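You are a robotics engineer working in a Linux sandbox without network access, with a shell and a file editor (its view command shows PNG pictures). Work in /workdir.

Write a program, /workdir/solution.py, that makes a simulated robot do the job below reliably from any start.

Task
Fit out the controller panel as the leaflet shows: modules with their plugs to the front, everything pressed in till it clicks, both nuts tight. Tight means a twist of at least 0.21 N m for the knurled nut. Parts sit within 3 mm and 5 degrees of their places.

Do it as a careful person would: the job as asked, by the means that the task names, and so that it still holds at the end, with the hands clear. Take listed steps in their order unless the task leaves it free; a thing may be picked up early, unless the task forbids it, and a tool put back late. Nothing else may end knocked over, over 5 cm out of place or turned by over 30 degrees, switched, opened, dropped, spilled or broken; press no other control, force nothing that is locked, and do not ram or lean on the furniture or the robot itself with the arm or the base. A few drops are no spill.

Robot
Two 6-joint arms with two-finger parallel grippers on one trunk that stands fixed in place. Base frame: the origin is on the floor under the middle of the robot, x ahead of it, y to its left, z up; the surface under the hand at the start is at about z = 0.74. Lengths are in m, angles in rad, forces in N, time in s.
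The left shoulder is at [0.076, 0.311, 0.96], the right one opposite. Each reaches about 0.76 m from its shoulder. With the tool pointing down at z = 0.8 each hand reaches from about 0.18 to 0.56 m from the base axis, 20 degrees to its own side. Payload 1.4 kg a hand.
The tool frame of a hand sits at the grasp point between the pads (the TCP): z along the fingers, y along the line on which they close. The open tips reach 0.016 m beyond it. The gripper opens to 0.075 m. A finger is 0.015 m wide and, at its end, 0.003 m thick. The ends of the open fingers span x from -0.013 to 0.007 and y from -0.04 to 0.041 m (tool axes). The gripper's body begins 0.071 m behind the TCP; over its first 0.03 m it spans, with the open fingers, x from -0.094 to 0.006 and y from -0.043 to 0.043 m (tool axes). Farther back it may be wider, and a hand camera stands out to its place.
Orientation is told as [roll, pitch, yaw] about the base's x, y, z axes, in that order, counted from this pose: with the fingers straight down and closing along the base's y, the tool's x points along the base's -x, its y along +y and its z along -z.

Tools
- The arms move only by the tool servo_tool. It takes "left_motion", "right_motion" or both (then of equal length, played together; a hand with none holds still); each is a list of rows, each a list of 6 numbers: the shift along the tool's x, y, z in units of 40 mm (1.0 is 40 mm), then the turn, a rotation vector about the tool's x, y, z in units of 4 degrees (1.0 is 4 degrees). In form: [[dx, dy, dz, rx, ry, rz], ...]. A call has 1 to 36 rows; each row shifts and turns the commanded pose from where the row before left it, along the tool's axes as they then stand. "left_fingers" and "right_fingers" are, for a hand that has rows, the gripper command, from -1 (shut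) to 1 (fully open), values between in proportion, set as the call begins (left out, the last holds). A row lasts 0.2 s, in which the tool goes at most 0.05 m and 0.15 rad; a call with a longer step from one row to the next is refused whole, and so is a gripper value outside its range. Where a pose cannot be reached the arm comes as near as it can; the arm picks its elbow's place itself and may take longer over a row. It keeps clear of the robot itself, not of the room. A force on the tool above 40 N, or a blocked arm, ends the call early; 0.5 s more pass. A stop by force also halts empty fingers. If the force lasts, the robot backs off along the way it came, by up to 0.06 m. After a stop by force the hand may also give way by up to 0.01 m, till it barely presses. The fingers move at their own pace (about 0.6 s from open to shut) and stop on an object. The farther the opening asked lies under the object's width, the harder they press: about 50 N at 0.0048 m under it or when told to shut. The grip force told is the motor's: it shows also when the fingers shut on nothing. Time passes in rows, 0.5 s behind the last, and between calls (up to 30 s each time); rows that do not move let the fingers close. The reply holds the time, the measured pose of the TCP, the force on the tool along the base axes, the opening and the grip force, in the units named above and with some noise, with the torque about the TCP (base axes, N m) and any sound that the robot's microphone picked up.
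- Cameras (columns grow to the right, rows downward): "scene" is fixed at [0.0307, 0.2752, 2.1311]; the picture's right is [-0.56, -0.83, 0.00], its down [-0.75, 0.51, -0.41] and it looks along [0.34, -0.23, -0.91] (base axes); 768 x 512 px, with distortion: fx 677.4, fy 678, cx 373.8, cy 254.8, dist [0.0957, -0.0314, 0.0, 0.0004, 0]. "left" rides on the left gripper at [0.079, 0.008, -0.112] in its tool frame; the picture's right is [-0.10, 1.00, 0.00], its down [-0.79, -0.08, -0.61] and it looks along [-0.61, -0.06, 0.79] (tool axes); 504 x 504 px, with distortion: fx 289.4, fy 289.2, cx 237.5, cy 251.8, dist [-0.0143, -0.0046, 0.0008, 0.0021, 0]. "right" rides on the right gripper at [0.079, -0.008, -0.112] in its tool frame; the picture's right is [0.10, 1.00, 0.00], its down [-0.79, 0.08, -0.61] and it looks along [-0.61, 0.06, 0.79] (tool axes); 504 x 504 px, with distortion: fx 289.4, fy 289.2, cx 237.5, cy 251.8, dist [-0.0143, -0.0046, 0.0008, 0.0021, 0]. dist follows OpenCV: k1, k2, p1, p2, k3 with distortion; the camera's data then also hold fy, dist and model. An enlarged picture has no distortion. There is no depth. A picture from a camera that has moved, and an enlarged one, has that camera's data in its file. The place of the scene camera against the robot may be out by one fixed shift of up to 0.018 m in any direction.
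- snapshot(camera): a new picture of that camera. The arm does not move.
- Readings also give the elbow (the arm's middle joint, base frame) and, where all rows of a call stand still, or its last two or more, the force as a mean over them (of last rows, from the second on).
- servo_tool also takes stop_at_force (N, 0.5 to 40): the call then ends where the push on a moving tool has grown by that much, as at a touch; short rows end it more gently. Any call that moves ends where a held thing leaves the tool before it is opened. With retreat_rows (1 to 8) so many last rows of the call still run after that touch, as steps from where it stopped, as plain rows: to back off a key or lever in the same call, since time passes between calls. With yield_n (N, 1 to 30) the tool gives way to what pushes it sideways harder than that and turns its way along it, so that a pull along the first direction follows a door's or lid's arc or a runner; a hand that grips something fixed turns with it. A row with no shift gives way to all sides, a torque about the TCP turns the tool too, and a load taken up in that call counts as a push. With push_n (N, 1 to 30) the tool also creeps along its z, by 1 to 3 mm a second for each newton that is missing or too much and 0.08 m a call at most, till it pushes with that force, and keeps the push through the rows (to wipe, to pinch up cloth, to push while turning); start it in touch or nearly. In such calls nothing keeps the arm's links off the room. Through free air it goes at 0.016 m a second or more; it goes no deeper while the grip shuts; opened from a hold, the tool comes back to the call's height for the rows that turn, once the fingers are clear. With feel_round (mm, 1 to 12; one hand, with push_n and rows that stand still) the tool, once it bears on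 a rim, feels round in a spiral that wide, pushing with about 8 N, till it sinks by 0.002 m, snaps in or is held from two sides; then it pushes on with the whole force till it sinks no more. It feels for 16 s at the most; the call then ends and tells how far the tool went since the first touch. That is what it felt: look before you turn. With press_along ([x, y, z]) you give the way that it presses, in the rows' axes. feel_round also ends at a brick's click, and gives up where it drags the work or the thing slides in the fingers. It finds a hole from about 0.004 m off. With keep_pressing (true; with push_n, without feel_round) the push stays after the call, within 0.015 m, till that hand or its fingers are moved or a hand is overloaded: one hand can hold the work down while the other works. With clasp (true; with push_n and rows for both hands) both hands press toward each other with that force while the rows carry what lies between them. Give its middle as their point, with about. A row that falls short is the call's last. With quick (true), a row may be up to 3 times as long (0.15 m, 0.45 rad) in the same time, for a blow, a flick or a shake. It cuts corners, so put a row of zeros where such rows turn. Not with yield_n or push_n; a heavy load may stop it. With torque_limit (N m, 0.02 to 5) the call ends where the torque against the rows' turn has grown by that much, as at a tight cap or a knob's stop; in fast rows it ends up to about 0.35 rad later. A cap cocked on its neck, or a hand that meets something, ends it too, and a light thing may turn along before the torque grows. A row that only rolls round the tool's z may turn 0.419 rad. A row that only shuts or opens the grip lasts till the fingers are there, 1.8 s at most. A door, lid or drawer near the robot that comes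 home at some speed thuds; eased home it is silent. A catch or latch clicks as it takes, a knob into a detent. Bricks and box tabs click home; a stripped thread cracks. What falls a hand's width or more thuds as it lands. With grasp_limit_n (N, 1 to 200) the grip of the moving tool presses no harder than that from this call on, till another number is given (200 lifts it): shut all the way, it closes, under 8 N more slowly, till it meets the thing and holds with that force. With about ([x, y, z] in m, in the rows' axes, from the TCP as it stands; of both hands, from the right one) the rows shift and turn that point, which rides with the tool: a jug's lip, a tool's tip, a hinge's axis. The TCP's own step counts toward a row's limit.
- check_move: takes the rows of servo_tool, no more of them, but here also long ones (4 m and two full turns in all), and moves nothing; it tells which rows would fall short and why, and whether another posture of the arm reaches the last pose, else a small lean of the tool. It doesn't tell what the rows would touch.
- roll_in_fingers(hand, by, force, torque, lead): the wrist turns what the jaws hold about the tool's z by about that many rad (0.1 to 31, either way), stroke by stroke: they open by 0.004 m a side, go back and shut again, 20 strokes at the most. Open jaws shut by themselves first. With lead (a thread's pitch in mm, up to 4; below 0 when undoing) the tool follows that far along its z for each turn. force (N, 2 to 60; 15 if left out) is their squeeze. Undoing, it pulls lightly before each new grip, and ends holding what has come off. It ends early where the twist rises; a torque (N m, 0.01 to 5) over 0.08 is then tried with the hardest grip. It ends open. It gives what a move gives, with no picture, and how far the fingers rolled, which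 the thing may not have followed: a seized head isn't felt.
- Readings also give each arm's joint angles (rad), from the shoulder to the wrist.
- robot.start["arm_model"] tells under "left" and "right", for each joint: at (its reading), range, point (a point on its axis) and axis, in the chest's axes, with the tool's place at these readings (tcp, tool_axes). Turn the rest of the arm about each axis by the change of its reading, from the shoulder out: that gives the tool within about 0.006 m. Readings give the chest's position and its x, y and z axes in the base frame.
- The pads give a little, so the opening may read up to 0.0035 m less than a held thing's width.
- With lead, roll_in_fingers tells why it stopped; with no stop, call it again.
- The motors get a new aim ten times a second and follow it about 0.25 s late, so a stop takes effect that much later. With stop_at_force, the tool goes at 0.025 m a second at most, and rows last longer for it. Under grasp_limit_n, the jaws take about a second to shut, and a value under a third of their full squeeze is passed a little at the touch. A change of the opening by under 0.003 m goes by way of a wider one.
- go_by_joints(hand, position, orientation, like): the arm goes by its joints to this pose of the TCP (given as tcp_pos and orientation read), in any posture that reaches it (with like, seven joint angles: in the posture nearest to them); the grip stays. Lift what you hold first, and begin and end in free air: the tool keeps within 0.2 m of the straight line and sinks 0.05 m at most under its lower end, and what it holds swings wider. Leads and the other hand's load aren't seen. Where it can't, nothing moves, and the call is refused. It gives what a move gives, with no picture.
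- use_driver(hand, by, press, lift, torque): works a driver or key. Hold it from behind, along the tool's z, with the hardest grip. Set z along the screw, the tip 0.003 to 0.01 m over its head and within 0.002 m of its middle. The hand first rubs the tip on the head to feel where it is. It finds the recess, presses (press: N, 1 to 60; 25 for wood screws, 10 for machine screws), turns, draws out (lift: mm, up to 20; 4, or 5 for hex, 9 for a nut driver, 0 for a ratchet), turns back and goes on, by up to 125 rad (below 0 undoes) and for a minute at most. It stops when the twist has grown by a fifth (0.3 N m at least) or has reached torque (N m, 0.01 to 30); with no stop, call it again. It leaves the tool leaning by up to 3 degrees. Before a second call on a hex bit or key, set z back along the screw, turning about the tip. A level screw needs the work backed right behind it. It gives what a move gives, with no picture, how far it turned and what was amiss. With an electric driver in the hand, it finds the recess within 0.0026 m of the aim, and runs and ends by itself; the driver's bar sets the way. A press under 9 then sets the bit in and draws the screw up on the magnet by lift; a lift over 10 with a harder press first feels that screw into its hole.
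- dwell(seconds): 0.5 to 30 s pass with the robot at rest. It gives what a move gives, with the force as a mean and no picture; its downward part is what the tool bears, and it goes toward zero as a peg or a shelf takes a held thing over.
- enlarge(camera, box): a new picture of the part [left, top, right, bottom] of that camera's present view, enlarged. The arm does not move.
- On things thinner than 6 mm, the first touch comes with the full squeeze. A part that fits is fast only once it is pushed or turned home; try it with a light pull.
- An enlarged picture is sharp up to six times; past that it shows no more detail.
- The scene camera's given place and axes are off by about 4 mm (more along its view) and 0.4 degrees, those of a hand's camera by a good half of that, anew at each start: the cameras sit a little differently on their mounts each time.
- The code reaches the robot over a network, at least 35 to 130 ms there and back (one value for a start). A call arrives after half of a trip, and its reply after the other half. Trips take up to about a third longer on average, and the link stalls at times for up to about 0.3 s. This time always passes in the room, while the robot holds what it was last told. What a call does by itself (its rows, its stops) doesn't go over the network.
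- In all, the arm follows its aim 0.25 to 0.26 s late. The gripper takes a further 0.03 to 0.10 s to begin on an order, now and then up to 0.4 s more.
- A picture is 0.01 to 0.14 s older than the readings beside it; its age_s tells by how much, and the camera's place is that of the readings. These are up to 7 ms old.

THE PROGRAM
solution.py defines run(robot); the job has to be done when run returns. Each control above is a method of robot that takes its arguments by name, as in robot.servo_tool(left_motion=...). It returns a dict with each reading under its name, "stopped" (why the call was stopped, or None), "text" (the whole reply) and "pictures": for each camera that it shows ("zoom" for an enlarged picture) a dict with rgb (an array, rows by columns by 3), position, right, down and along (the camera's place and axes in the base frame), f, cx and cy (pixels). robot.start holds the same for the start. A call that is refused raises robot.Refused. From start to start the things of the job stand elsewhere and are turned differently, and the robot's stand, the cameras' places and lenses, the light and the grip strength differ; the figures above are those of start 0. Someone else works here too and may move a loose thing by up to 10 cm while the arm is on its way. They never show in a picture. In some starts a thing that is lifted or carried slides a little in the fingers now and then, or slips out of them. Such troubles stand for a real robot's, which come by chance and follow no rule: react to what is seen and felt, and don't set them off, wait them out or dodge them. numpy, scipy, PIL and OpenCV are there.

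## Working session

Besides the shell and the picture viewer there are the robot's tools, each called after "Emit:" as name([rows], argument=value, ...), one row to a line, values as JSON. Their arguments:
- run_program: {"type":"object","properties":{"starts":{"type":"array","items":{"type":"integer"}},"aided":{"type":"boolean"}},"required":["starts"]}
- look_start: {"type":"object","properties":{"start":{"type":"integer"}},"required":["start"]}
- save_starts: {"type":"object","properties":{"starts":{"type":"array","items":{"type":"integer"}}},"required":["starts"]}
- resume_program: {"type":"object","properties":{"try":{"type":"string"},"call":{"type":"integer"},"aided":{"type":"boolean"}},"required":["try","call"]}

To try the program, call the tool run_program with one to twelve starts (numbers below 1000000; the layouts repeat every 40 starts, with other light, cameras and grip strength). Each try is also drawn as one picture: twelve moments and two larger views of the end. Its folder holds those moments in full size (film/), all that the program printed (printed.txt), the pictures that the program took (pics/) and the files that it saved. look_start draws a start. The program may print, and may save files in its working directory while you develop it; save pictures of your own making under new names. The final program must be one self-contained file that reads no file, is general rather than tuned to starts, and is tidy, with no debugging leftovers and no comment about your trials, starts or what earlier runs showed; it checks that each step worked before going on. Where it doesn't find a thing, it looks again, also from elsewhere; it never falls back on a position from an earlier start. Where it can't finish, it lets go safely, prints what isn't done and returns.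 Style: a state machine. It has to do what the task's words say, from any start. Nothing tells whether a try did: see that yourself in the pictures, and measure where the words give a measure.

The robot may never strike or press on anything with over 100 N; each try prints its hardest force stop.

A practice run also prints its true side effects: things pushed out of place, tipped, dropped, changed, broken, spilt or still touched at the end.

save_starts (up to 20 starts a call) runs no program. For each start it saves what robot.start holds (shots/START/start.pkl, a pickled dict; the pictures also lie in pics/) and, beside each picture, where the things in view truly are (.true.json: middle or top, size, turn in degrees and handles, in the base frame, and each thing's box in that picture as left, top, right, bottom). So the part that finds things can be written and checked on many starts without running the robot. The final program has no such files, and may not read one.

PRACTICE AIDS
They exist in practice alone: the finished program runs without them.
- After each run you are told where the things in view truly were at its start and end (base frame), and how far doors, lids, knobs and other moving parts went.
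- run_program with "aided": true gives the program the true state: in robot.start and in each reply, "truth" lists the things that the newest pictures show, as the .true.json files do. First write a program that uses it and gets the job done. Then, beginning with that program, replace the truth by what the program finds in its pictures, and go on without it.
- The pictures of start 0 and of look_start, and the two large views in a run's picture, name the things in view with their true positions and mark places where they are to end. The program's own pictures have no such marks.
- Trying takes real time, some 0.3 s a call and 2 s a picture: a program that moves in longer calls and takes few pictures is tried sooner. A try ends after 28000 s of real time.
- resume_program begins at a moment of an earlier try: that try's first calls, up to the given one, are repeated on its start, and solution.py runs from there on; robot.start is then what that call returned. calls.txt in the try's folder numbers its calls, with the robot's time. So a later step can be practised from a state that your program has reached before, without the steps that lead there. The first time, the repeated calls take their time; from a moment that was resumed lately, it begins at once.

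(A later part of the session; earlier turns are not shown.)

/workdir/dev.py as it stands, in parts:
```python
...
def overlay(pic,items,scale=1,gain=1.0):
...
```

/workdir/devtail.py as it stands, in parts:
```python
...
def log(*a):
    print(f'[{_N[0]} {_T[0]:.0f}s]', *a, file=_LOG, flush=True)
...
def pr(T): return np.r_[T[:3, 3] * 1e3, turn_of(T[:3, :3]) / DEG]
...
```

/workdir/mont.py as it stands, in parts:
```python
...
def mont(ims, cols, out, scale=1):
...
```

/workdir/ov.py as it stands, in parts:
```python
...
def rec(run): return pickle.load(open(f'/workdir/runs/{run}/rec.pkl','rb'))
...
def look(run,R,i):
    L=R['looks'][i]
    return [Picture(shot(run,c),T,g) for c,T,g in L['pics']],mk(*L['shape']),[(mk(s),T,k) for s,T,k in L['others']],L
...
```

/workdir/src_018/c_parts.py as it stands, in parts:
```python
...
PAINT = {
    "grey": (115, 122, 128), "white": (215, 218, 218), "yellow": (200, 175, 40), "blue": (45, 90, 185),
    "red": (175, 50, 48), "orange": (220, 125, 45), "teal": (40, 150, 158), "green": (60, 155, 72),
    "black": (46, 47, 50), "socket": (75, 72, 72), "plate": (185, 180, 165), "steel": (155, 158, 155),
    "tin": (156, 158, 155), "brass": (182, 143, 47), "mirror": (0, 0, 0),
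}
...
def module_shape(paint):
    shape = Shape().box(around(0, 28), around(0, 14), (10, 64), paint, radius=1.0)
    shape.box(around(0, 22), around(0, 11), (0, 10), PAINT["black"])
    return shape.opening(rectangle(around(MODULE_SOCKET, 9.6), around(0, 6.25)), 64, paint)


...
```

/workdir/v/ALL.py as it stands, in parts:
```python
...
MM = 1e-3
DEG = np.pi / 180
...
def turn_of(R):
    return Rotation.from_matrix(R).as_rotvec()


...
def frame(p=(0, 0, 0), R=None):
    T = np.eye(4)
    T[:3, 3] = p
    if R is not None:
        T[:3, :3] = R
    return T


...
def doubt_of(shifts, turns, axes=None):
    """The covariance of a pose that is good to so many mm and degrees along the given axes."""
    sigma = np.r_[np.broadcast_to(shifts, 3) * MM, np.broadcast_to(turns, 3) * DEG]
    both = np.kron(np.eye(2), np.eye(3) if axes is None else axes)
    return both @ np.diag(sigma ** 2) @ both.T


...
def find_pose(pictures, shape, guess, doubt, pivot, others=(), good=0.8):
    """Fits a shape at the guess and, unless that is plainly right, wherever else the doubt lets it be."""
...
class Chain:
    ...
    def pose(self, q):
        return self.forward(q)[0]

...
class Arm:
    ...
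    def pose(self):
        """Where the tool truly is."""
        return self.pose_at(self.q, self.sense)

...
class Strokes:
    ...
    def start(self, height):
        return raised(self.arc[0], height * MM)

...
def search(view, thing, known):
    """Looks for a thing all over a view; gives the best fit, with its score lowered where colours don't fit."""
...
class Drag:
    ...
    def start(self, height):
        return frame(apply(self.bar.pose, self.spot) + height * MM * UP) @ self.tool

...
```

```bash
cd /workdir; cat > q3.py <<'EOF'
from ov import *
run='018_start12';R=rec(run)
L=R['looks'][48];print('before',pr(L['pose']) if 'pr' in dir() else L['pose'][:3,3]*1e3, turn_of(L['pose'][:3,:3])/DEG)
pics,S,O,L2=look(run,R,49)
S=module_shape(PAINT['white'])
print('guess',L2['guess'][:3,3]*1e3)
res=[]
for dz in (0,4,8,12):
    g=frame((*L['pose'][:2,3],L['pose'][2,3]+dz*MM),L2['guess'][:3,:3])
    f=find_pose(pics,S,g,doubt_of(5,5),g[:3,3],O); print(dz,round(f.score,2),f.count,f.pose[:3,3]*1e3,turn_of(f.pose[:3,:3])/DEG);res.append(f)
f=max(res,key=lambda f:f.score)
mont([overlay(pics[0],[(S,f.pose,O)],gain=.75),overlay(pics[0],[(S,L['pose'],O)],gain=.75)],2,'v/a.png',.9)
EOF
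python q3.py; sed -n 25,94p src/c_parts.py
```

```text
before [736.   327.99 738.85  -0.12   0.03 -17.42] [ -0.12   0.03 -17.42]
guess [726.19 328.24 764.8 ]
0 0.98 169 [730.02 329.34 741.72] [0.96 0.54 2.39]
4 0.98 169 [730.02 329.34 741.72] [0.96 0.54 2.39]
8 0.98 169 [730.02 329.35 741.72] [0.96 0.53 2.4 ]
12 0.98 169 [730.02 329.35 741.73] [0.96 0.53 2.4 ]
    shape.box(around(1, 84), around(0, 154), (0, 3), PAINT["plate"], creases=False)
    for x, y, z in BAYS:
        shape.opening(rectangle(around(x, 23.1), around(y, 11.25)), z, PAINT["black"])
    for x, y, z in RELAY_SOCKETS:
        shape.box(around(x, 22.9), around(y, 12.9), (3, z), PAINT["socket"])
        for side in (-1, 1):
            shape.opening(rectangle(around(x, 9.05), around(y + side * 6.5, 1.12)), z, PAINT["socket"])
    for x, y, z in FUSE_HOLDERS:
        shape.box(around(x, 19.8), around(y, 7.9), (3, z), PAINT["black"])
        for side in (-1, 1):
            shape.opening(rectangle(around(x + side * 7.95, 4.2), around(y, 0.92)), z, PAINT["black"])
    for side in (-1, 1):
        shape.box((21.1, 65.1), sorted((side * 101.0, side * 125.4)), (3, 29.5), PAINT["steel"])
        shape.box((21.1, 65.1), sorted((side * 125.4, side * 137.6)), (3, 29.5), PAINT["blue"])
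    for x, y in STUDS:
        shape.prism(polygon(x, y, 7, 6), 3, STUD_SHOULDER, PAINT["steel"])
        shape.prism(polygon(x, y, 4, 16), STUD_SHOULDER, STUD_TOP, PAINT["steel"], smooth=True, creases=False)
    return shape


def module_shape(paint):
    shape = Shape().box(around(0, 28), around(0, 14), (10, 64), paint, radius=1.0)
    shape.box(around(0, 22), around(0, 11), (0, 10), PAINT["black"])
    return shape.opening(rectangle(around(MODULE_SOCKET, 9.6), around(0, 6.25)), 64, paint)


def plug_shape(paint):
    shape = Shape().box(around(0, 12), around(0, 9), (6, 21.8), paint, radius=1.0)
    return shape.box(around(0, 8), around(0, 6), (0, 6), PAINT["black"])


def relay_shape(paint):
    shape = Shape().box(around(0, 14), around(0, 11), (8.6, 40), paint, radius=1.3)
    shape.box(around(0, 14), around(0, 11), (6, 8.6), PAINT["black"])
    for side in (-1, 1):
        shape.box(around(0, 8), around(side * 6.5, 0.8), (0, 6), None)
    return shape


def fuse_shape(paint):
    shape = Shape().box(around(0, 14.5), around(0, 4.5), (11, 32), paint, radius=1.1)
    for side in (-1, 1):
        shape.box(around(side * 7.9, 3.9), around(0, 0.8), (0, 11), None)
    return shape


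def bar_shape(paint):
    shape = Shape().box(around(0, 91), around(0, 11), (0, 8), paint)
    for side in (-1, 1):
        rim = polygon(side * BAR_HOLE, 0, 4.6, 12)
        shape.opening(rim, 8, paint).opening(rim[::-1], 0, paint, -UP)
    return shape


def nut_shape(paint):
    shape = Shape().prism(polygon(0, 0, 12.85, 24), 7, 15.1, paint, smooth=True)
    shape.prism(polygon(0, 0, 13.85, 24), 5.05, 14.2, paint, smooth=True, creases=False, flanks=PAINT["mirror"])
    shape.prism(polygon(0, 0, 8, 12), 0, 7, paint, smooth=True, creases=False)
    return shape.opening(polygon(0, 0, 4.4, 12), 15.1, paint)


def rack_shape(length, height):
    shape = Shape().box(around(0, 20), around(0, length / 2), (0, height), PAINT["black"])
    for side in (-1, 1):
        shape.box(around(0, 7), sorted((side * length / 2, side * (length / 2 + 11))), (0, 3), PAINT["black"])
    return shape


def rest_shape():
    shape = Shape().box(around(0, 6), around(0, 41), (0, 3), PAINT["black"])
```

View /workdir/v/a.png

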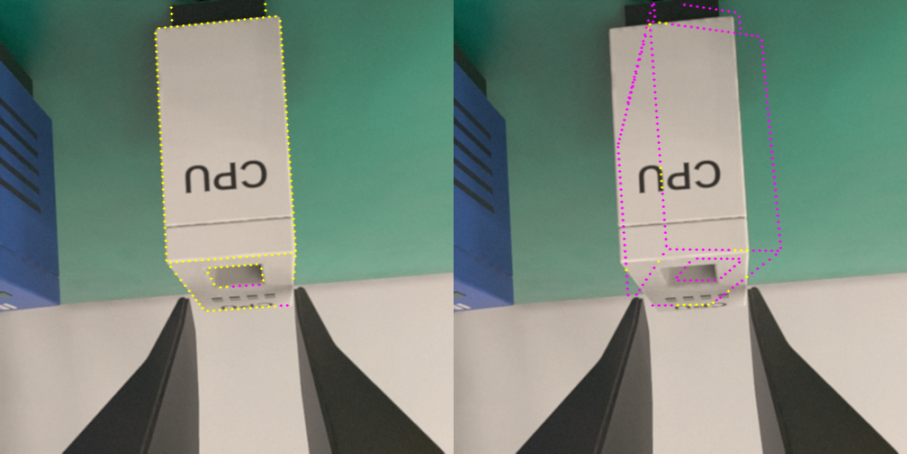

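```bash
cd /workdir; ls runs/018_start9; python seq.py 'module|plug' 018_start9 018_start16 018_start14 | cut -c1-260; grep -h "still home" runs/018_start9/log.txt | cut -c1-120
```

```text
calls.txt
film
film.png
log.txt
pics
printed.txt
rec.pkl
solution.py
start9 grey module : 
   pick@33 hov . PUSH@46 SNAP l35/16.0N off[-0.5 0.1 0.7 0.8 -0.4 -0.2] fitted
start9 white module : 
   pick@55 hov . PUSH@69 l62/7.0N l62/8.0N regrip@73 PUSH@85 SNAP l63/16.0N off[1.6 -0.9 0.2 0.4 1.6 -0.1] fitted
start9 yellow module : 
   pick@94 hov . PUSH@107 l45/7.0N regrip@109 PUSH@121 SNAP l45/16.0N off[1.3 -0.8 -0.8 1.7 -0.4 -0.3] fitted
start9 blue module : 
   pick@130 hov . PUSH@143 l53/7.0N l53/8.0N regrip@147 PUSH@159 l53/16.0N l58/20.0N SNAP !blk l58/24.0N off[1.8 -0.6 0.4 1.9 -1.7 -0.5] fitted
start9 red module : 
   pick@173 hov . PUSH@186 l53/7.0N regrip@188 PUSH@200 l54/16.0N SNAP l57/20.0N off[1. -0.5 0.3 0.2 -1.1 -0.3] fitted
start9 grey plug : 
   pick@211 hov . . . . . PUSH@232 l35/16.0N l36/20.0N . PUSH@238 SNAP l35/16.0N off[-1. 0. 1.6 0.4 -1.8 1.3] fitted
start9 white plug : 
   pick@247 hov . PUSH@260 SNAP l36/16.0N off[0.7 -2.8 -1.2 0.4 1.5 0.5] fitted
start9 yellow plug : 
   pick@269 hov . . PUSH@284 SNAP l42/16.0N off[0.3 0. -0.2 -0.6 0.4 -0.7] fitted
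start9 blue plug : 
   pick@293 hov . . PUSH@308 SNAP l48/16.0N off[0.9 0. -0.5 -0.2 -1. -0.3] fitted
start9 red plug : 
   pick@317 hov . PUSH@330 SNAP l54/16.0N off[0.7 0. 0.8 0.5 -2.1 -0. ] fitted
start16 grey module : 
   pick@33 hov . PUSH@46 SNAP l35/16.0N off[-0.3 0.1 0.8 1.2 -0.2 -0.4] fitted
start16 white module : 
   pick@55 hov . PUSH@68 l58/7.0N regrip@70 PUSH@80 SNAP l58/16.0N off[2.3 -0.9 -0.5 2.1 -0.1 -0.1] fitted
start16 yellow module : 
   pick@89 hov . PUSH@103 l46/7.0N regrip@105 PUSH@115 SNAP l46/16.0N off[1.4 -0.8 -0.9 2.7 -0.3 -0.3] fitted
start16 blue module : 
   pick@124 hov . . . PUSH@141 l49/7.0N regrip@143 PUSH@155 SNAP l50/16.0N off[0.9 -0.5 -0.6 2. -0.5 -0.2] fitted
start16 red module : 
   pick@164 hov . PUSH@177 l54/7.0N regrip@179 PUSH@189 SNAP l55/16.0N off[0.6 -0.7 -0.4 1.6 -0.1 -0.1] fitted
start16 grey plug : 
   pick@198 look_around@200 
   pick@205 hov . . . PUSH@222 SNAP l36/16.0N off[-0.7 0.1 1.5 0.9 -1.9 0.6] fitted
start16 white plug : 
   pick@231 hov . PUSH@244 SNAP l36/16.0N off[0.5 -3. -0.6 0.5 0.4 0.3] fitted
start16 yellow plug : 
   pick@253 hov . PUSH@266 SNAP l42/16.0N off[0.7 0.1 -0.6 -0.4 -0.5 -0.1] fitted
start16 blue plug : 
   pick@275 hov . . PUSH@290 SNAP l45/16.0N off[1. 0.2 -0.4 0.2 0.3 1.6] fitted
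start16 red plug : 
   pick@299 hov . PUSH@312 SNAP l51/16.0N off[0.4 0. 0.6 -0.4 -0.7 0.4] fitted
start14 grey module : 
   pick@30 hov . PUSH@43 SNAP l35/16.0N off[-0.6 0. 0.9 0.7 -0. -0.1] fitted
start14 red module : 
   pick@52 set_down
start14 white module : 
   pick@70 hov . PUSH@84 l64/7.0N l64/8.0N regrip@88 PUSH@100 SNAP l65/16.0N off[1.1 -0.3 -0.1 2.2 -0.1 0.1] fitted
start14 yellow module : 
   pick@109 hov . . PUSH@125 l45/7.0N regrip@127 PUSH@135 SNAP l46/16.0N off[-0.6 0.2 1.1 3.4 -0.4 0.2] fitted
start14 blue module : 
   pick@144 hov . PUSH@157 l59/7.0N regrip@159 PUSH@171 SNAP l59/16.0N off[0.8 -0.5 -0.2 0.9 -0. 0.1] fitted
start14 red module : 
   pick@181 hov . PUSH@194 r40/7.0N regrip@196 PUSH@202 SNAP r41/16.0N off[0.2 -0.1 0.2 1.7 -0.4 -0.7] fitted
start14 grey plug : 
   pick@212 hov . PUSH@225 SNAP l36/16.0N off[0.2 0. -0.2 0.7 0.8 0.1] fitted
start14 white plug : 
   pick@234 hov . PUSH@247 SNAP l41/16.0N off[0.2 -0. -0.3 0.6 0.2 -0.2] fitted
start14 yellow plug : 
   pick@256 hov . PUSH@269 SNAP l42/16.0N off[1.2 -0.1 -0.6 -0. 0.5 -0.5] fitted
start14 blue plug : 
   pick@278 hov . . PUSH@293 SNAP l45/16.0N off[0.8 0.2 -0.3 -0.8 -0.1 0.7] fitted
start14 red plug : 
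   pick@302 hov . PUSH@316 SNAP l50/16.0N off[1.4 -0. 0.2 0.4 -0.3 1.2] fitted
[502 729s]     still home grey plug True [-0.   0.6  1.1 -1.8  0.8 -0.6]
[503 729s]     still home white plug True [ 0.1  0.3  0.1 -0.4  1.4  0.9]
[504 729s]     still home yellow plug True [ 0.3  0.2  0.1 -0.   0.6 -0.9]
[505 729s]     still home blue plug True [-0.3 -0.7 -0.5  0.7 -0.3 -0.4]
[506 729s]     still home red plug True [-0.4 -1.   0.7  0.9 -1.8 -0.3]
[509 733s]     still home orange relay True [ 0.5  0.3 -0.2  0.8 -0.7  0.3]
[510 733s]     still home teal relay True [ 0.1  0.1  0.4  0.  -2.   0.4]
[511 733s]     still home teal relay True [ 0.1 -0.2  0.5 -0.3 -0.8 -0.3]
[512 733s]     still home orange relay True [ 0.2 -0.2  0.2  0.1 -1.  -0.6]
[516 742s]     still home yellow fuse True [-0.1  0.   0.6  0.  -1.2 -0.1]
[517 742s]     still home green fuse True [ 0.2  0.1 -0.2  0.1 -0.4 -0.1]
[518 742s]     still home red fuse True [ 0.2  0.1 -0.1  0.2 -0.5  0.2]
```

```bash
cd /workdir; python seq.py 'nut' 018 | sed 's/s s s s s/5s/g' | cut -c1-330; grep -h "tighten \(True\|False\)" runs/018_start*/log.txt | cut -c1-210
```

```text
start0 brass nut : 
   pick@550 set_down 
   pick@568 hov . . . . . . . . . . PUSH@598 l20/5.0N reach_nut@603 5s 5s 5s s s !left reach_nut@661 s !left reach_nut@671 s !left reach_nut@681 s s !left reach_nut@694 s s s !left reach_nut@712 s s tighten fitted 
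   pick@740 set_down 
   pick@757 hov . PUSH@769 r25/5.0N reach_nut@774 5s 5s 5s s s s s tighten fitted
start1 brass nut : 
   pick@622 set_down 
   pick@640 hov . . . PUSH@656 l20/5.0N reach_nut@661 5s 5s 5s s tighten fitted 
   pick@725 hov !slip find 
   pick@746 hov . PUSH@758 r30/5.0N reach_nut@763 s s s !F40 reach_nut@782 5s 5s s s !F40 reach_nut@826 s s s s tighten fitted
start4 brass nut : 
   pick@519 set_down
start4 brass nut : 
   pick@561 hov . PUSH@573 l20/5.0N reach_nut@578 5s 5s 5s s tighten fitted 
   pick@645 hov . PUSH@657 r25/5.0N reach_nut@662 5s 5s 5s s s s s tighten fitted
start5 brass nut : 
   pick@531 set_down 
   pick@549 hov . PUSH@561 l14/5.0N l14/5.0N . PUSH@567 l14/5.0N l14/5.0N . PUSH@573 l14/5.0N l14/5.0N . PUSH@579 l14/5.0N l14/5.0N . PUSH@585 l14/5.0N l14/5.0N . . . . . . PUSH@601 l15/5.0N reach_nut@606 5s 5s s s s s tighten s tighten fitted 
   pick@697 hov . . PUSH@711 r24/5.0N reach_nut@716 5s 5s 5s s s s s tighten fitted
start7 brass nut : 
   pick@586 set_down 
   pick@604 hov . . . . . . . PUSH@629 l19/5.0N reach_nut@634 5s 5s 5s s tighten fitted 
   pick@712 hov . PUSH@724 r25/5.0N reach_nut@729 5s 5s 5s s s s s tighten fitted
start8 brass nut : 
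   pick@562 hov . PUSH@574 l40/5.0N reach_nut@579 5s 5s 5s tighten fitted look_around@645 
   pick@650 !slip find 
   pick@668 hov . PUSH@680 r25/5.0N reach_nut@685 5s 5s 5s s s s tighten fitted
start9 brass nut : 
   pick@585 hov . . PUSH@599 l41/5.0N reach_nut@604 5s 5s 5s s s tighten fitted look_around@696 
   pick@701 hov . . PUSH@716 r25/5.0N reach_nut@721 !F40 reach_nut@726 s s !F40 reach_nut@740 5s 5s s s !F40 reach_nut@785 5s !F40 reach_nut@808 s s !F40 reach_nut@822 s s tighten fitted
start11 brass nut : 
   pick@567 set_down 
   pick@586 hov . . . PUSH@602 l20/5.0N reach_nut@607 5s 5s 5s s tighten fitted 
   pick@671 set_down 
   pick@689 !slip find 
   pick@708 hov . PUSH@720 r30/5.0N reach_nut@725 5s 5s 5s s s s s !left reach_nut@793 s s tighten fitted
start12 brass nut : 
   pick@823 set_down 
   pick@841 hov . . . . . . . . . . . . back_off@875 hov . . . . . . . . . . . . back_off@905 set_down 
   pick@918 hov . . . . . . PUSH@940 l20/5.0N reach_nut@945 5s 5s 5s s s tighten fitted 
   pick@1015 hov . PUSH@1027 r30/5.0N reach_nut@1032 5s 5s 5s s s s !left reach_nut@1094 s s tighten fitted
start13 brass nut : 
   pick@537 set_down 
   pick@555 hov . . . PUSH@571 l20/5.0N reach_nut@576 5s 5s 5s s tighten fitted 
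   pick@640 hov . . PUSH@654 r24/5.0N reach_nut@659 5s 5s 5s tighten s s s !left reach_nut@752 !F40 reach_nut@756 s s s tighten fitted
start14 brass nut : 
   pick@529 set_down 
   pick@547 hov . . . PUSH@563 l20/5.0N reach_nut@568 5s 5s 5s s tighten s s !left reach_nut@656 s s tighten s tighten fitted 
   pick@719 set_down 
   pick@736 hov . PUSH@749 r25/5.0N reach_nut@754 5s 5s 5s 5s tighten fitted
start16 brass nut : 
   pick@530 set_down 
   pick@548 hov . . PUSH@563 l20/5.0N reach_nut@568 5s 5s 5s tighten fitted 
   pick@631 hov . . . PUSH@647 r40/5.0N reach_nut@652 5s 5s 5s s s s s tighten fitted !F40
[734 1302s]     tighten True head [np.float64(53.2), np.float64(51.6), np.float64(50.2), np.float64(49.0), np.float64(47.9), np.float64(46.8), np.float64(45.9), np.float64(45.0), np.float64(45.3)] open [25.6, 2
[844 1612s]     tighten True head [np.float64(98.5), np.float64(98.1), np.float64(98.0), np.float64(98.4)] open [24.8, 24.8, 24.8, 24.8] Tz [0.07, 0.31, 0.3, 0.08]
[719 1219s]     tighten True head [np.float64(62.5), np.float64(61.8), np.float64(61.4), np.float64(61.7)] open [26.0, 26.0, 26.0, 26.0] Tz [0.08, 0.36, 0.43, 0.08]
[848 1537s]     tighten True head [np.float64(34.6), np.float64(33.7), np.float64(33.4), np.float64(33.7)] open [26.8, 26.8, 26.8, 26.8] Tz [-0.06, 0.31, 0.37, 0.11]
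[665 1130s]     tighten True head [np.float64(61.6), np.float64(60.7), np.float64(60.3), np.float64(60.5)] open [26.7, 26.7, 26.7, 26.7] Tz [0.06, 0.22, 0.29, -0.05]
[810 1488s]     tighten True head [np.float64(33.3), np.float64(31.7), np.float64(30.8), np.float64(30.1), np.float64(30.3)] open [25.4, 25.2, 25.2, 25.2, 25.2] Tz [-0.03, 0.09, 0.06, 0.17, -0.24]
[1009 2066s]     tighten True head [np.float64(56.8), np.float64(55.7), np.float64(54.7), np.float64(54.0), np.float64(53.2), np.float64(53.5)] open [26.5, 26.5, 26.5, 26.5, 26.6, 26.6] Tz [0.01, 0.34, 0.38, 0.
[1110 2357s]     tighten True head [np.float64(28.5), np.float64(27.8), np.float64(27.5), np.float64(27.5)] open [26.8, 26.8, 26.8, 26.8] Tz [-0.03, 0.2, 0.35, 0.02]
[634 1031s]     tighten True head [np.float64(62.1), np.float64(61.1), np.float64(60.3), np.float64(60.7)] open [26.7, 26.7, 26.7, 26.7] Tz [-0.06, 0.6, 0.56, 0.16]
[741 1284s]     tighten False head [np.float64(33.8), np.float64(32.1), np.float64(30.2), np.float64(28.4), np.float64(26.6), np.float64(24.6), np.float64(22.6), np.float64(20.7), np.float64(18.9), np.float64(1
[778 1378s]     tighten True head [np.float64(33.7), np.float64(32.1), np.float64(31.0), np.float64(29.9), np.float64(30.1)] open [25.9, 25.9, 25.7, 25.4, 25.4] Tz [-0.07, 0.12, 0.21, 0.18, 0.03]
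[648 1087s]     tighten False head [np.float64(64.7), np.float64(62.2), np.float64(60.2), np.float64(58.1), np.float64(56.2), np.float64(54.1), np.float64(52.2), np.float64(50.3), np.float64(48.5), np.float64(4
[705 1188s]     tighten False head [np.float64(64.8), np.float64(63.1), np.float64(61.9), np.float64(60.8), np.float64(59.8), np.float64(58.6), np.float64(57.3), np.float64(56.3), np.float64(55.2), np.float64(5
[713 1208s]     tighten True head [np.float64(64.6), np.float64(64.2), np.float64(64.0), np.float64(64.4)] open [25.0, 25.0, 25.0, 25.0] Tz [0.01, 0.59, 0.62, 0.21]
[831 1523s]     tighten True head [np.float64(36.4), np.float64(34.5), np.float64(32.9), np.float64(31.6), np.float64(31.1), np.float64(30.6), np.float64(30.8)] open [25.9, 25.4, 25.4, 25.2, 25.2, 25.2, 25.2] T
[625 1026s]     tighten True head [np.float64(63.4), np.float64(61.4), np.float64(60.5), np.float64(59.7), np.float64(60.5)] open [25.6, 25.6, 25.7, 25.6, 25.6] Tz [0.04, 0.25, 0.22, 0.25, 0.13]
[722 1308s]     tighten True head [np.float64(34.5), np.float64(34.1), np.float64(34.1), np.float64(34.3)] open [26.6, 26.6, 26.6, 26.6] Tz [-0.07, 0.33, 0.42, -0.01]
[639 1098s]     tighten True head [np.float64(55.7), np.float64(55.4), np.float64(55.2), np.float64(55.4)] open [25.1, 25.1, 25.1, 25.1] Tz [0.05, 0.36, 0.44, 0.0]
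[730 1368s]     tighten True head [np.float64(97.7), np.float64(96.4), np.float64(95.8), np.float64(95.8)] open [25.2, 25.2, 25.1, 25.2] Tz [-0.14, 0.18, 0.19, -0.29]
[676 1131s]     tighten False head [np.float64(57.7), np.float64(55.1), np.float64(53.0), np.float64(50.7), np.float64(48.5), np.float64(46.0), np.float64(43.2), np.float64(40.5), np.float64(38.1), np.float64(3
[691 1159s]     tighten True head [np.float64(57.8), np.float64(55.1), np.float64(51.8), np.float64(49.7), np.float64(48.1), np.float64(46.7), np.float64(45.5), np.float64(44.2), np.float64(43.3), np.float64(42
[788 1438s]     tighten True head [np.float64(28.9), np.float64(27.6), np.float64(27.3), np.float64(27.0), np.float64(27.2)] open [26.4, 26.4, 26.4, 26.4, 26.4] Tz [0.05, 0.31, 0.31, 0.29, 0.1]
[706 1202s]     tighten True head [np.float64(61.5), np.float64(59.7), np.float64(57.8), np.float64(56.0), np.float64(54.2), np.float64(52.7), np.float64(51.2), np.float64(49.9), np.float64(48.4), np.float64(46
[796 1473s]     tighten True head [np.float64(99.4), np.float64(99.1), np.float64(98.9), np.float64(99.2)] open [26.8, 26.8, 26.8, 26.8] Tz [-0.07, 0.34, 0.31, -0.06]
[639 1052s]     tighten True head [np.float64(63.7), np.float64(62.3), np.float64(61.0), np.float64(59.8), np.float64(58.8), np.float64(57.6), np.float64(56.7), np.float64(55.8), np.float64(56.0)] open [27.0, 2
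[750 1335s]     tighten True head [np.float64(36.1), np.float64(35.3), np.float64(34.6), np.float64(34.9)] open [26.6, 26.6, 26.6, 26.6] Tz [0.08, 0.25, 0.27, 0.09]
[690 1154s]     tighten True head [np.float64(61.5), np.float64(60.1), np.float64(59.2), np.float64(57.9), np.float64(57.0), np.float64(55.9), np.float64(54.6), np.float64(53.4), np.float64(52.1), np.float64(50
[838 1534s]     tighten True head [np.float64(33.0), np.float64(32.7), np.float64(32.7), np.float64(33.0)] open [26.4, 26.4, 26.4, 26.4] Tz [-0.06, 0.46, 0.52, 0.06]
```

```bash
cd /workdir; cat > q4.py <<'EOF'
import re,glob,sys,numpy as np
for f in sorted(glob.glob(f'runs/{sys.argv[1]}_start*/log.txt'),key=lambda f:int(re.search(r'start(\d+)',f)[1])):
    H=[]
    for l in open(f):
        m=re.search(r'height (-?[\d.]+)',l)
        if m: H.append(float(m[1]))
        m=re.search(r'tighten (True|False) head (.*) open (.*) Tz (.*)',l)
        if m:
            hd=np.array(eval(m[2])); op=eval(m[3]); tz=np.array(eval(m[4]))
            st=-np.diff(hd)
            print(f.split('/')[1][4:],l.split()[0],m[1],'H',' '.join(f'{h:.1f}' for h in H[-7:]),'| steps',' '.join(f'{s:.1f}' for s in st[:22]),'| op',op[0],op[-1],'Tz',' '.join(f'{100*t:.0f}' for t in (tz if len(tz)<9 else np.r_[tz[0],tz[1:4].mean(),tz[-4:-1].mean(),tz[-1]])))
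            H=[]
EOF
python q4.py 018
```

```text
start0 [734 True H 1.5 0.7 0.8 2.0 0.9 0.6 0.6 | steps 1.6 1.4 1.2 1.1 1.1 0.9 0.9 -0.3 | op 25.6 25.2 Tz -8 16 18 -6
start0 [844 True H 2.1 1.8 1.5 1.0 0.4 0.3 0.4 | steps 0.4 0.1 -0.4 | op 24.8 24.8 Tz 7 31 30 8
start1 [719 True H 3.0 3.5 3.1 1.5 1.0 0.9 1.0 | steps 0.7 0.4 -0.3 | op 26.0 26.0 Tz 8 36 43 8
start1 [848 True H 1.3 0.8 1.3 -0.1 -0.3 -0.7 -0.6 | steps 0.9 0.3 -0.3 | op 26.8 26.8 Tz -6 31 37 11
start4 [639 True H 2.5 1.9 2.9 2.1 0.0 0.9 1.0 | steps 0.3 0.2 -0.2 | op 25.1 25.1 Tz 5 36 44 0
start4 [730 True H 1.7 1.1 0.7 0.5 0.2 0.0 0.1 | steps 1.3 0.6 -0.0 | op 25.2 25.2 Tz -14 18 19 -29
start5 [676 False H 3.4 2.8 2.3 2.5 1.4 1.3 1.0 | steps 2.6 2.1 2.3 2.2 2.5 2.8 2.7 2.4 2.6 2.4 2.3 2.4 2.4 2.7 2.6 2.3 2.5 2.4 2.3 -0.2 | op 26.6 26.6 Tz -3 7 12 -9
start5 [691 True H 1.5 | steps 2.7 3.3 2.1 1.6 1.4 1.2 1.3 0.9 1.0 -0.2 | op 26.2 25.1 Tz -5 5 27 -1
start5 [788 True H 1.3 1.1 0.3 -0.1 -0.6 -0.8 -0.6 | steps 1.3 0.3 0.3 -0.2 | op 26.4 26.4 Tz 5 31 31 29 10
start7 [706 True H 3.5 3.0 2.4 1.9 1.4 1.1 1.2 | steps 1.8 1.9 1.8 1.8 1.5 1.5 1.3 1.5 1.6 1.5 1.2 1.2 0.7 1.0 0.8 0.7 -0.2 | op 26.6 26.6 Tz 2 15 37 -1
start7 [796 True H 2.1 1.6 1.2 0.7 0.1 0.0 0.1 | steps 0.3 0.2 -0.3 | op 26.8 26.8 Tz -7 34 31 -6
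start8 [639 True H 3.6 3.0 2.8 2.2 1.6 1.2 1.4 | steps 1.4 1.3 1.2 1.0 1.2 0.9 0.9 -0.2 | op 27.0 27.0 Tz 1 18 25 -3
start8 [750 True H 2.2 1.8 1.2 0.8 0.4 -0.2 0.2 | steps 0.8 0.7 -0.3 | op 26.6 26.6 Tz 8 25 27 9
start9 [690 True H 3.0 2.4 1.9 1.4 1.0 0.9 1.2 | steps 1.4 0.9 1.3 0.9 1.1 1.3 1.2 1.3 1.3 0.9 1.1 1.2 1.2 1.2 1.2 1.3 1.2 1.2 1.2 1.3 1.3 1.2 | op 25.1 25.1 Tz 5 30 36 3
start9 [838 True H 0.9 0.4 0.1 -0.3 0.3 0.2 0.1 | steps 0.3 -0.0 -0.3 | op 26.4 26.4 Tz -6 46 52 6
start11 [665 True H 3.3 2.8 2.3 1.9 1.5 1.2 1.2 | steps 0.9 0.4 -0.2 | op 26.7 26.7 Tz 6 22 29 -5
start11 [810 True H 0.6 0.2 -0.3 -0.5 -0.6 -0.7 -0.6 | steps 1.6 0.9 0.7 -0.2 | op 25.4 25.2 Tz -3 9 6 17 -24
start12 [1009 True H 3.0 2.5 2.0 1.6 1.0 1.0 0.9 | steps 1.1 1.0 0.7 0.8 -0.3 | op 26.5 26.6 Tz 1 34 38 38 46 17
start12 [1110 True H 1.6 1.2 0.7 0.4 0.2 -0.2 0.3 | steps 0.7 0.3 -0.0 | op 26.8 26.8 Tz -3 20 35 2
start13 [634 True H 3.1 2.6 2.1 1.6 1.2 3.0 1.5 | steps 1.0 0.8 -0.4 | op 26.7 26.7 Tz -6 60 56 16
start13 [741 False H 3.6 3.1 2.5 2.0 1.2 1.0 0.9 | steps 1.7 1.9 1.8 1.8 2.0 2.0 1.9 1.8 1.8 2.0 2.3 2.0 2.0 2.4 2.3 2.2 2.3 2.4 2.3 2.5 2.5 2.6 | op 26.2 25.9 Tz -5 12 9 2
start13 [778 True H -0.0 0.0 0.2 -0.9 -0.4 -0.4 | steps 1.6 1.1 1.1 -0.2 | op 25.9 25.4 Tz -7 12 21 18 3
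start14 [648 False H 3.6 3.2 1.6 1.1 0.7 2.7 1.4 | steps 2.5 2.0 2.1 1.9 2.1 1.9 1.9 1.8 1.7 1.7 1.7 1.9 2.0 1.9 1.9 2.0 1.8 1.9 1.7 2.0 2.0 1.8 | op 25.4 25.0 Tz -4 17 28 3
start14 [705 False H 1.4 1.1 1.2 1.3 | steps 1.7 1.2 1.1 1.0 1.2 1.3 1.0 1.1 1.1 1.2 1.1 1.1 1.1 1.3 1.4 1.3 1.5 1.5 1.3 1.2 1.1 1.1 | op 25.4 25.0 Tz -1 31 34 2
start14 [713 True H 1.4 | steps 0.4 0.2 -0.4 | op 25.0 25.0 Tz 1 59 62 21
start14 [831 True H 1.9 1.5 1.1 0.8 0.1 0.2 0.3 | steps 1.9 1.6 1.3 0.5 0.5 -0.2 | op 25.9 25.2 Tz -8 17 14 16 26 22 -3
start16 [625 True H 3.2 2.7 1.9 1.9 1.5 1.3 1.4 | steps 2.0 0.9 0.8 -0.8 | op 25.6 25.6 Tz 4 25 22 25 13
start16 [722 True H 1.3 0.9 0.1 0.1 -0.7 -0.5 -0.6 | steps 0.4 -0.0 -0.2 | op 26.6 26.6 Tz -7 33 42 -1
```

```bash
cd /workdir; grep -l "torque_limit" *.py runs/*/solution.py | head; grep -h "torque_limit" *.py runs/*/solution.py | sort | uniq | head; sed -n 1,94p src/d_arm.py
```

```text
runs/010_start0/solution.py
runs/010_start1/solution.py
runs/010_start10/solution.py
runs/010_start2/solution.py
runs/010_start3/solution.py
runs/010_start5/solution.py
runs/010_start6/solution.py
runs/010_start7/solution.py
runs/011_start0/solution.py
runs/011_start1/solution.py
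        hand.send([hand.aim, *aims], 0, grasp_limit_n=squeeze, torque_limit=0.3)
        hand.send(hand.aims_for(postures) + [hand.bend(q, -1.5 * UP, self.axis) for q in postures], torque_limit=0.3)


# ---------------------------------------------------------------- the arms

JOINTS = [0, 1, 3, 4, 5, 6]
STIFFNESS = np.array([80.0, 80.0, 80.0, 10.0, 10.0, 10.0])
FULL_OPENING = 75.0


class Trouble(Exception):
    """A move was cut short, or the load was lost."""


class Blocked(Trouble):
    """The tool fell too far behind its aim."""


class Chain:
    """The kinematics of one arm, for one posture or for many at a time."""

    def __init__(self, model, chest):
        self.zero = np.array(model["at"])[JOINTS]
        self.low, self.high = np.array(model["range"])[JOINTS].T
        self.points = apply(chest, np.array(model["point"])[JOINTS])
        self.axes = unit(np.array(model["axis"])[JOINTS] @ chest[:3, :3].T)
        self.tool = chest @ frame(model["tcp"], Rotation.from_matrix(np.transpose(model["tool_axes"])).as_matrix())
        self.centre = self.points[5] + self.axes[5] * ((self.points[4] - self.points[5]) @ self.axes[5])
        self.straight = self.zero[2] - angle_about(self.axes[1], *np.diff(self.points[1:4], axis=0))
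        self.twists = np.zeros((6, 4, 4))
        self.twists[:, :3, :3] = np.cross(np.eye(3), self.axes[:, None, :])
        self.twists[:, :3, 3] = np.cross(self.points, self.axes)

    def forward(self, q):
        """The tool's pose, a point on each joint's axis, and these axes."""
        angles = (q - self.zero)[..., None, None]
        steps = np.eye(4) + np.sin(angles) * self.twists + (1 - np.cos(angles)) * (self.twists @ self.twists)
        T = np.broadcast_to(np.eye(4), steps.shape[:-3] + (4, 4))
        points, axes = [], []
        for i in range(6):
            points.append(T[..., :3, :3] @ self.points[i] + T[..., :3, 3])
            axes.append(T[..., :3, :3] @ self.axes[i])
            T = T @ steps[..., i, :, :]
        return T @ self.tool, np.stack(points, -2), np.stack(axes, -2)

    def pose(self, q):
        return self.forward(q)[0]

    def jacobian(self, q, point):
        _, points, axes = self.forward(q)
        return np.c_[np.cross(axes, point - points), axes].T

    def inverse(self, goals, least_bend=0.0):
        """The postures with the elbow up that reach the goals, or that stretch toward them."""
        base, shoulder, elbow, wrist = self.points[:4]
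        upright, across, _, _, hinge, spindle = self.axes
        moved = goals @ inv(self.tool)
        R = moved[..., :3, :3]
        centre = R @ self.centre + moved[..., :3, 3] - base
        swing = angle_about(upright, self.centre - base, centre)
        pointing = turned_about(upright, -swing, R @ spindle)
        side = np.sign(np.cross(hinge, spindle) @ across)
        nod = side * (np.arcsin(np.clip(pointing @ across, -1, 1)) - np.arcsin(spindle @ across))
        pitch = angle_about(across, turned_about(hinge, nod, spindle), pointing)
        level = (turned_about(upright, swing, across)[..., None, :] @ R)[..., 0, :]
        roll = angle_about(spindle, level, turned_about(hinge, -nod, across))
        reach = (turned_about(upright, -swing, centre) + base - shoulder
                 - turned_about(across, pitch, self.centre - wrist))
        upper, lower = elbow - shoulder, wrist - elbow
        cosine = (((reach * reach).sum(-1) - upper @ upper - lower @ lower)
                  / (2 * np.linalg.norm(upper) * np.linalg.norm(lower)))
        fold = np.arccos(np.clip(cosine, -1, np.cos(least_bend))) - angle_about(across, upper, lower)
        lift = angle_about(across, upper + turned_about(across, fold, lower), reach)
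        middle = (self.low + self.high) / 2
        return middle + wrapped(self.zero + np.stack([swing, lift, fold, pitch - lift - fold, nod, roll], -1) - middle)

    def slack(self, q):
        """How far (rad) a posture is from the joints' ends and from a straight elbow."""
        return np.minimum(np.minimum(q - self.low, self.high - q).min(-1), (q[..., 2] - self.straight - 0.2) / 2)

    def levers(self, q):
        """How hard the arm's weight bears on each joint, in rough measure."""
        _, points, axes = self.forward(q)
        masses = np.stack([points[..., 2, :], points[..., 3, :], self.pose(q)[..., :3, 3]], -2)
        weights = np.array([[0, 0, 0], [1, 1.6, 0.5], [0, 1.6, 0.5], [0, 0, 2], [0, 0, 2], [0, 0, 2]])
        arms = masses[..., None, :, :] - points[..., :, None, :]
        return (np.cross(axes[..., :, None, :], arms)[..., 2] * weights).sum(-1)


class Arm:
    """Drives one arm through its soft, sticky joints and tracks how far it truly lies from its readings."""

    def __init__(self, robot, side):
        self.robot, self.side = robot, side
        start = robot.start
```

```bash
cd /workdir; grep -h -i "torque\|twist" runs/01[01]_start*/log.txt | cut -c1-260 | head -12; grep -c -i "torque" runs/01[0-9]_start*/log.txt | grep -v ":0"; grep -n "TORQUE =" runs/01[2-8]_start[01]/solution.py; grep -l crack runs/*/log.txt
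```

```text
[123 148s]    >> servo_tool stopped in row 2 (right hand): the torque grew by the amount asked; the commanded pose is now the measured one stopped in row 2 (right hand): the torque grew by the amount asked; the commanded pose is now the measured one
[141 190s]    >> servo_tool stopped in row 6 (right hand): the torque grew by the amount asked; the commanded pose is now the measured one stopped in row 6 (right hand): the torque grew by the amount asked; the commanded pose is now the measured one
[107 192s]    >> servo_tool stopped in row 3 (right hand): the torque grew by the amount asked; the commanded pose is now the measured one stopped in row 3 (right hand): the torque grew by the amount asked; the commanded pose is now the measured one
[128 261s]    >> servo_tool stopped in row 3 (left hand): the torque grew by the amount asked; the commanded pose is now the measured one stopped in row 3 (left hand): the torque grew by the amount asked; the commanded pose is now the measured one
[143 315s]    >> servo_tool stopped in row 4 (left hand): the torque grew by the amount asked; the commanded pose is now the measured one stopped in row 4 (left hand): the torque grew by the amount asked; the commanded pose is now the measured one
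[161 384s]    >> servo_tool stopped in row 4 (left hand): the torque grew by the amount asked; the commanded pose is now the measured one stopped in row 4 (left hand): the torque grew by the amount asked; the commanded pose is now the measured one
[164 388s]    >> servo_tool stopped in row 3 (left hand): the torque grew by the amount asked; the commanded pose is now the measured one stopped in row 3 (left hand): the torque grew by the amount asked; the commanded pose is now the measured one
[238 560s]    >> servo_tool stopped in row 5 (right hand): the torque grew by the amount asked; the commanded pose is now the measured one stopped in row 5 (right hand): the torque grew by the amount asked; the commanded pose is now the measured one
[276 676s]    >> servo_tool stopped in row 7 (left hand): the torque grew by the amount asked; the commanded pose is now the measured one stopped in row 7 (left hand): the torque grew by the amount asked; the commanded pose is now the measured one
[279 683s]    >> servo_tool stopped in row 8 (left hand): the torque grew by the amount asked; the commanded pose is now the measured one stopped in row 8 (left hand): the torque grew by the amount asked; the commanded pose is now the measured one
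[212 434s]    >> servo_tool stopped in row 17 (left hand): the torque grew by the amount asked; the commanded pose is now the measured one stopped in row 17 (left hand): the torque grew by the amount asked; the commanded pose is now the measured one
runs/010_start10/log.txt:2
runs/010_start6/log.txt:1
runs/011_start10/log.txt:4
runs/011_start17/log.txt:1
runs/011_start6/log.txt:2
runs/011_start7/log.txt:1
runs/012_start0/log.txt:6
runs/013_start0/solution.py:1193:    TORQUE = 0.6
runs/014_start0/solution.py:1200:    TORQUE = 0.6
runs/016_start0/solution.py:1260:    TORQUE = 0.6
runs/016_start1/solution.py:1260:    TORQUE = 0.6
runs/017_start1/solution.py:1307:    TORQUE = 0.6
runs/018_start0/solution.py:1307:    TORQUE = 0.6
runs/018_start1/solution.py:1307:    TORQUE = 0.6
```

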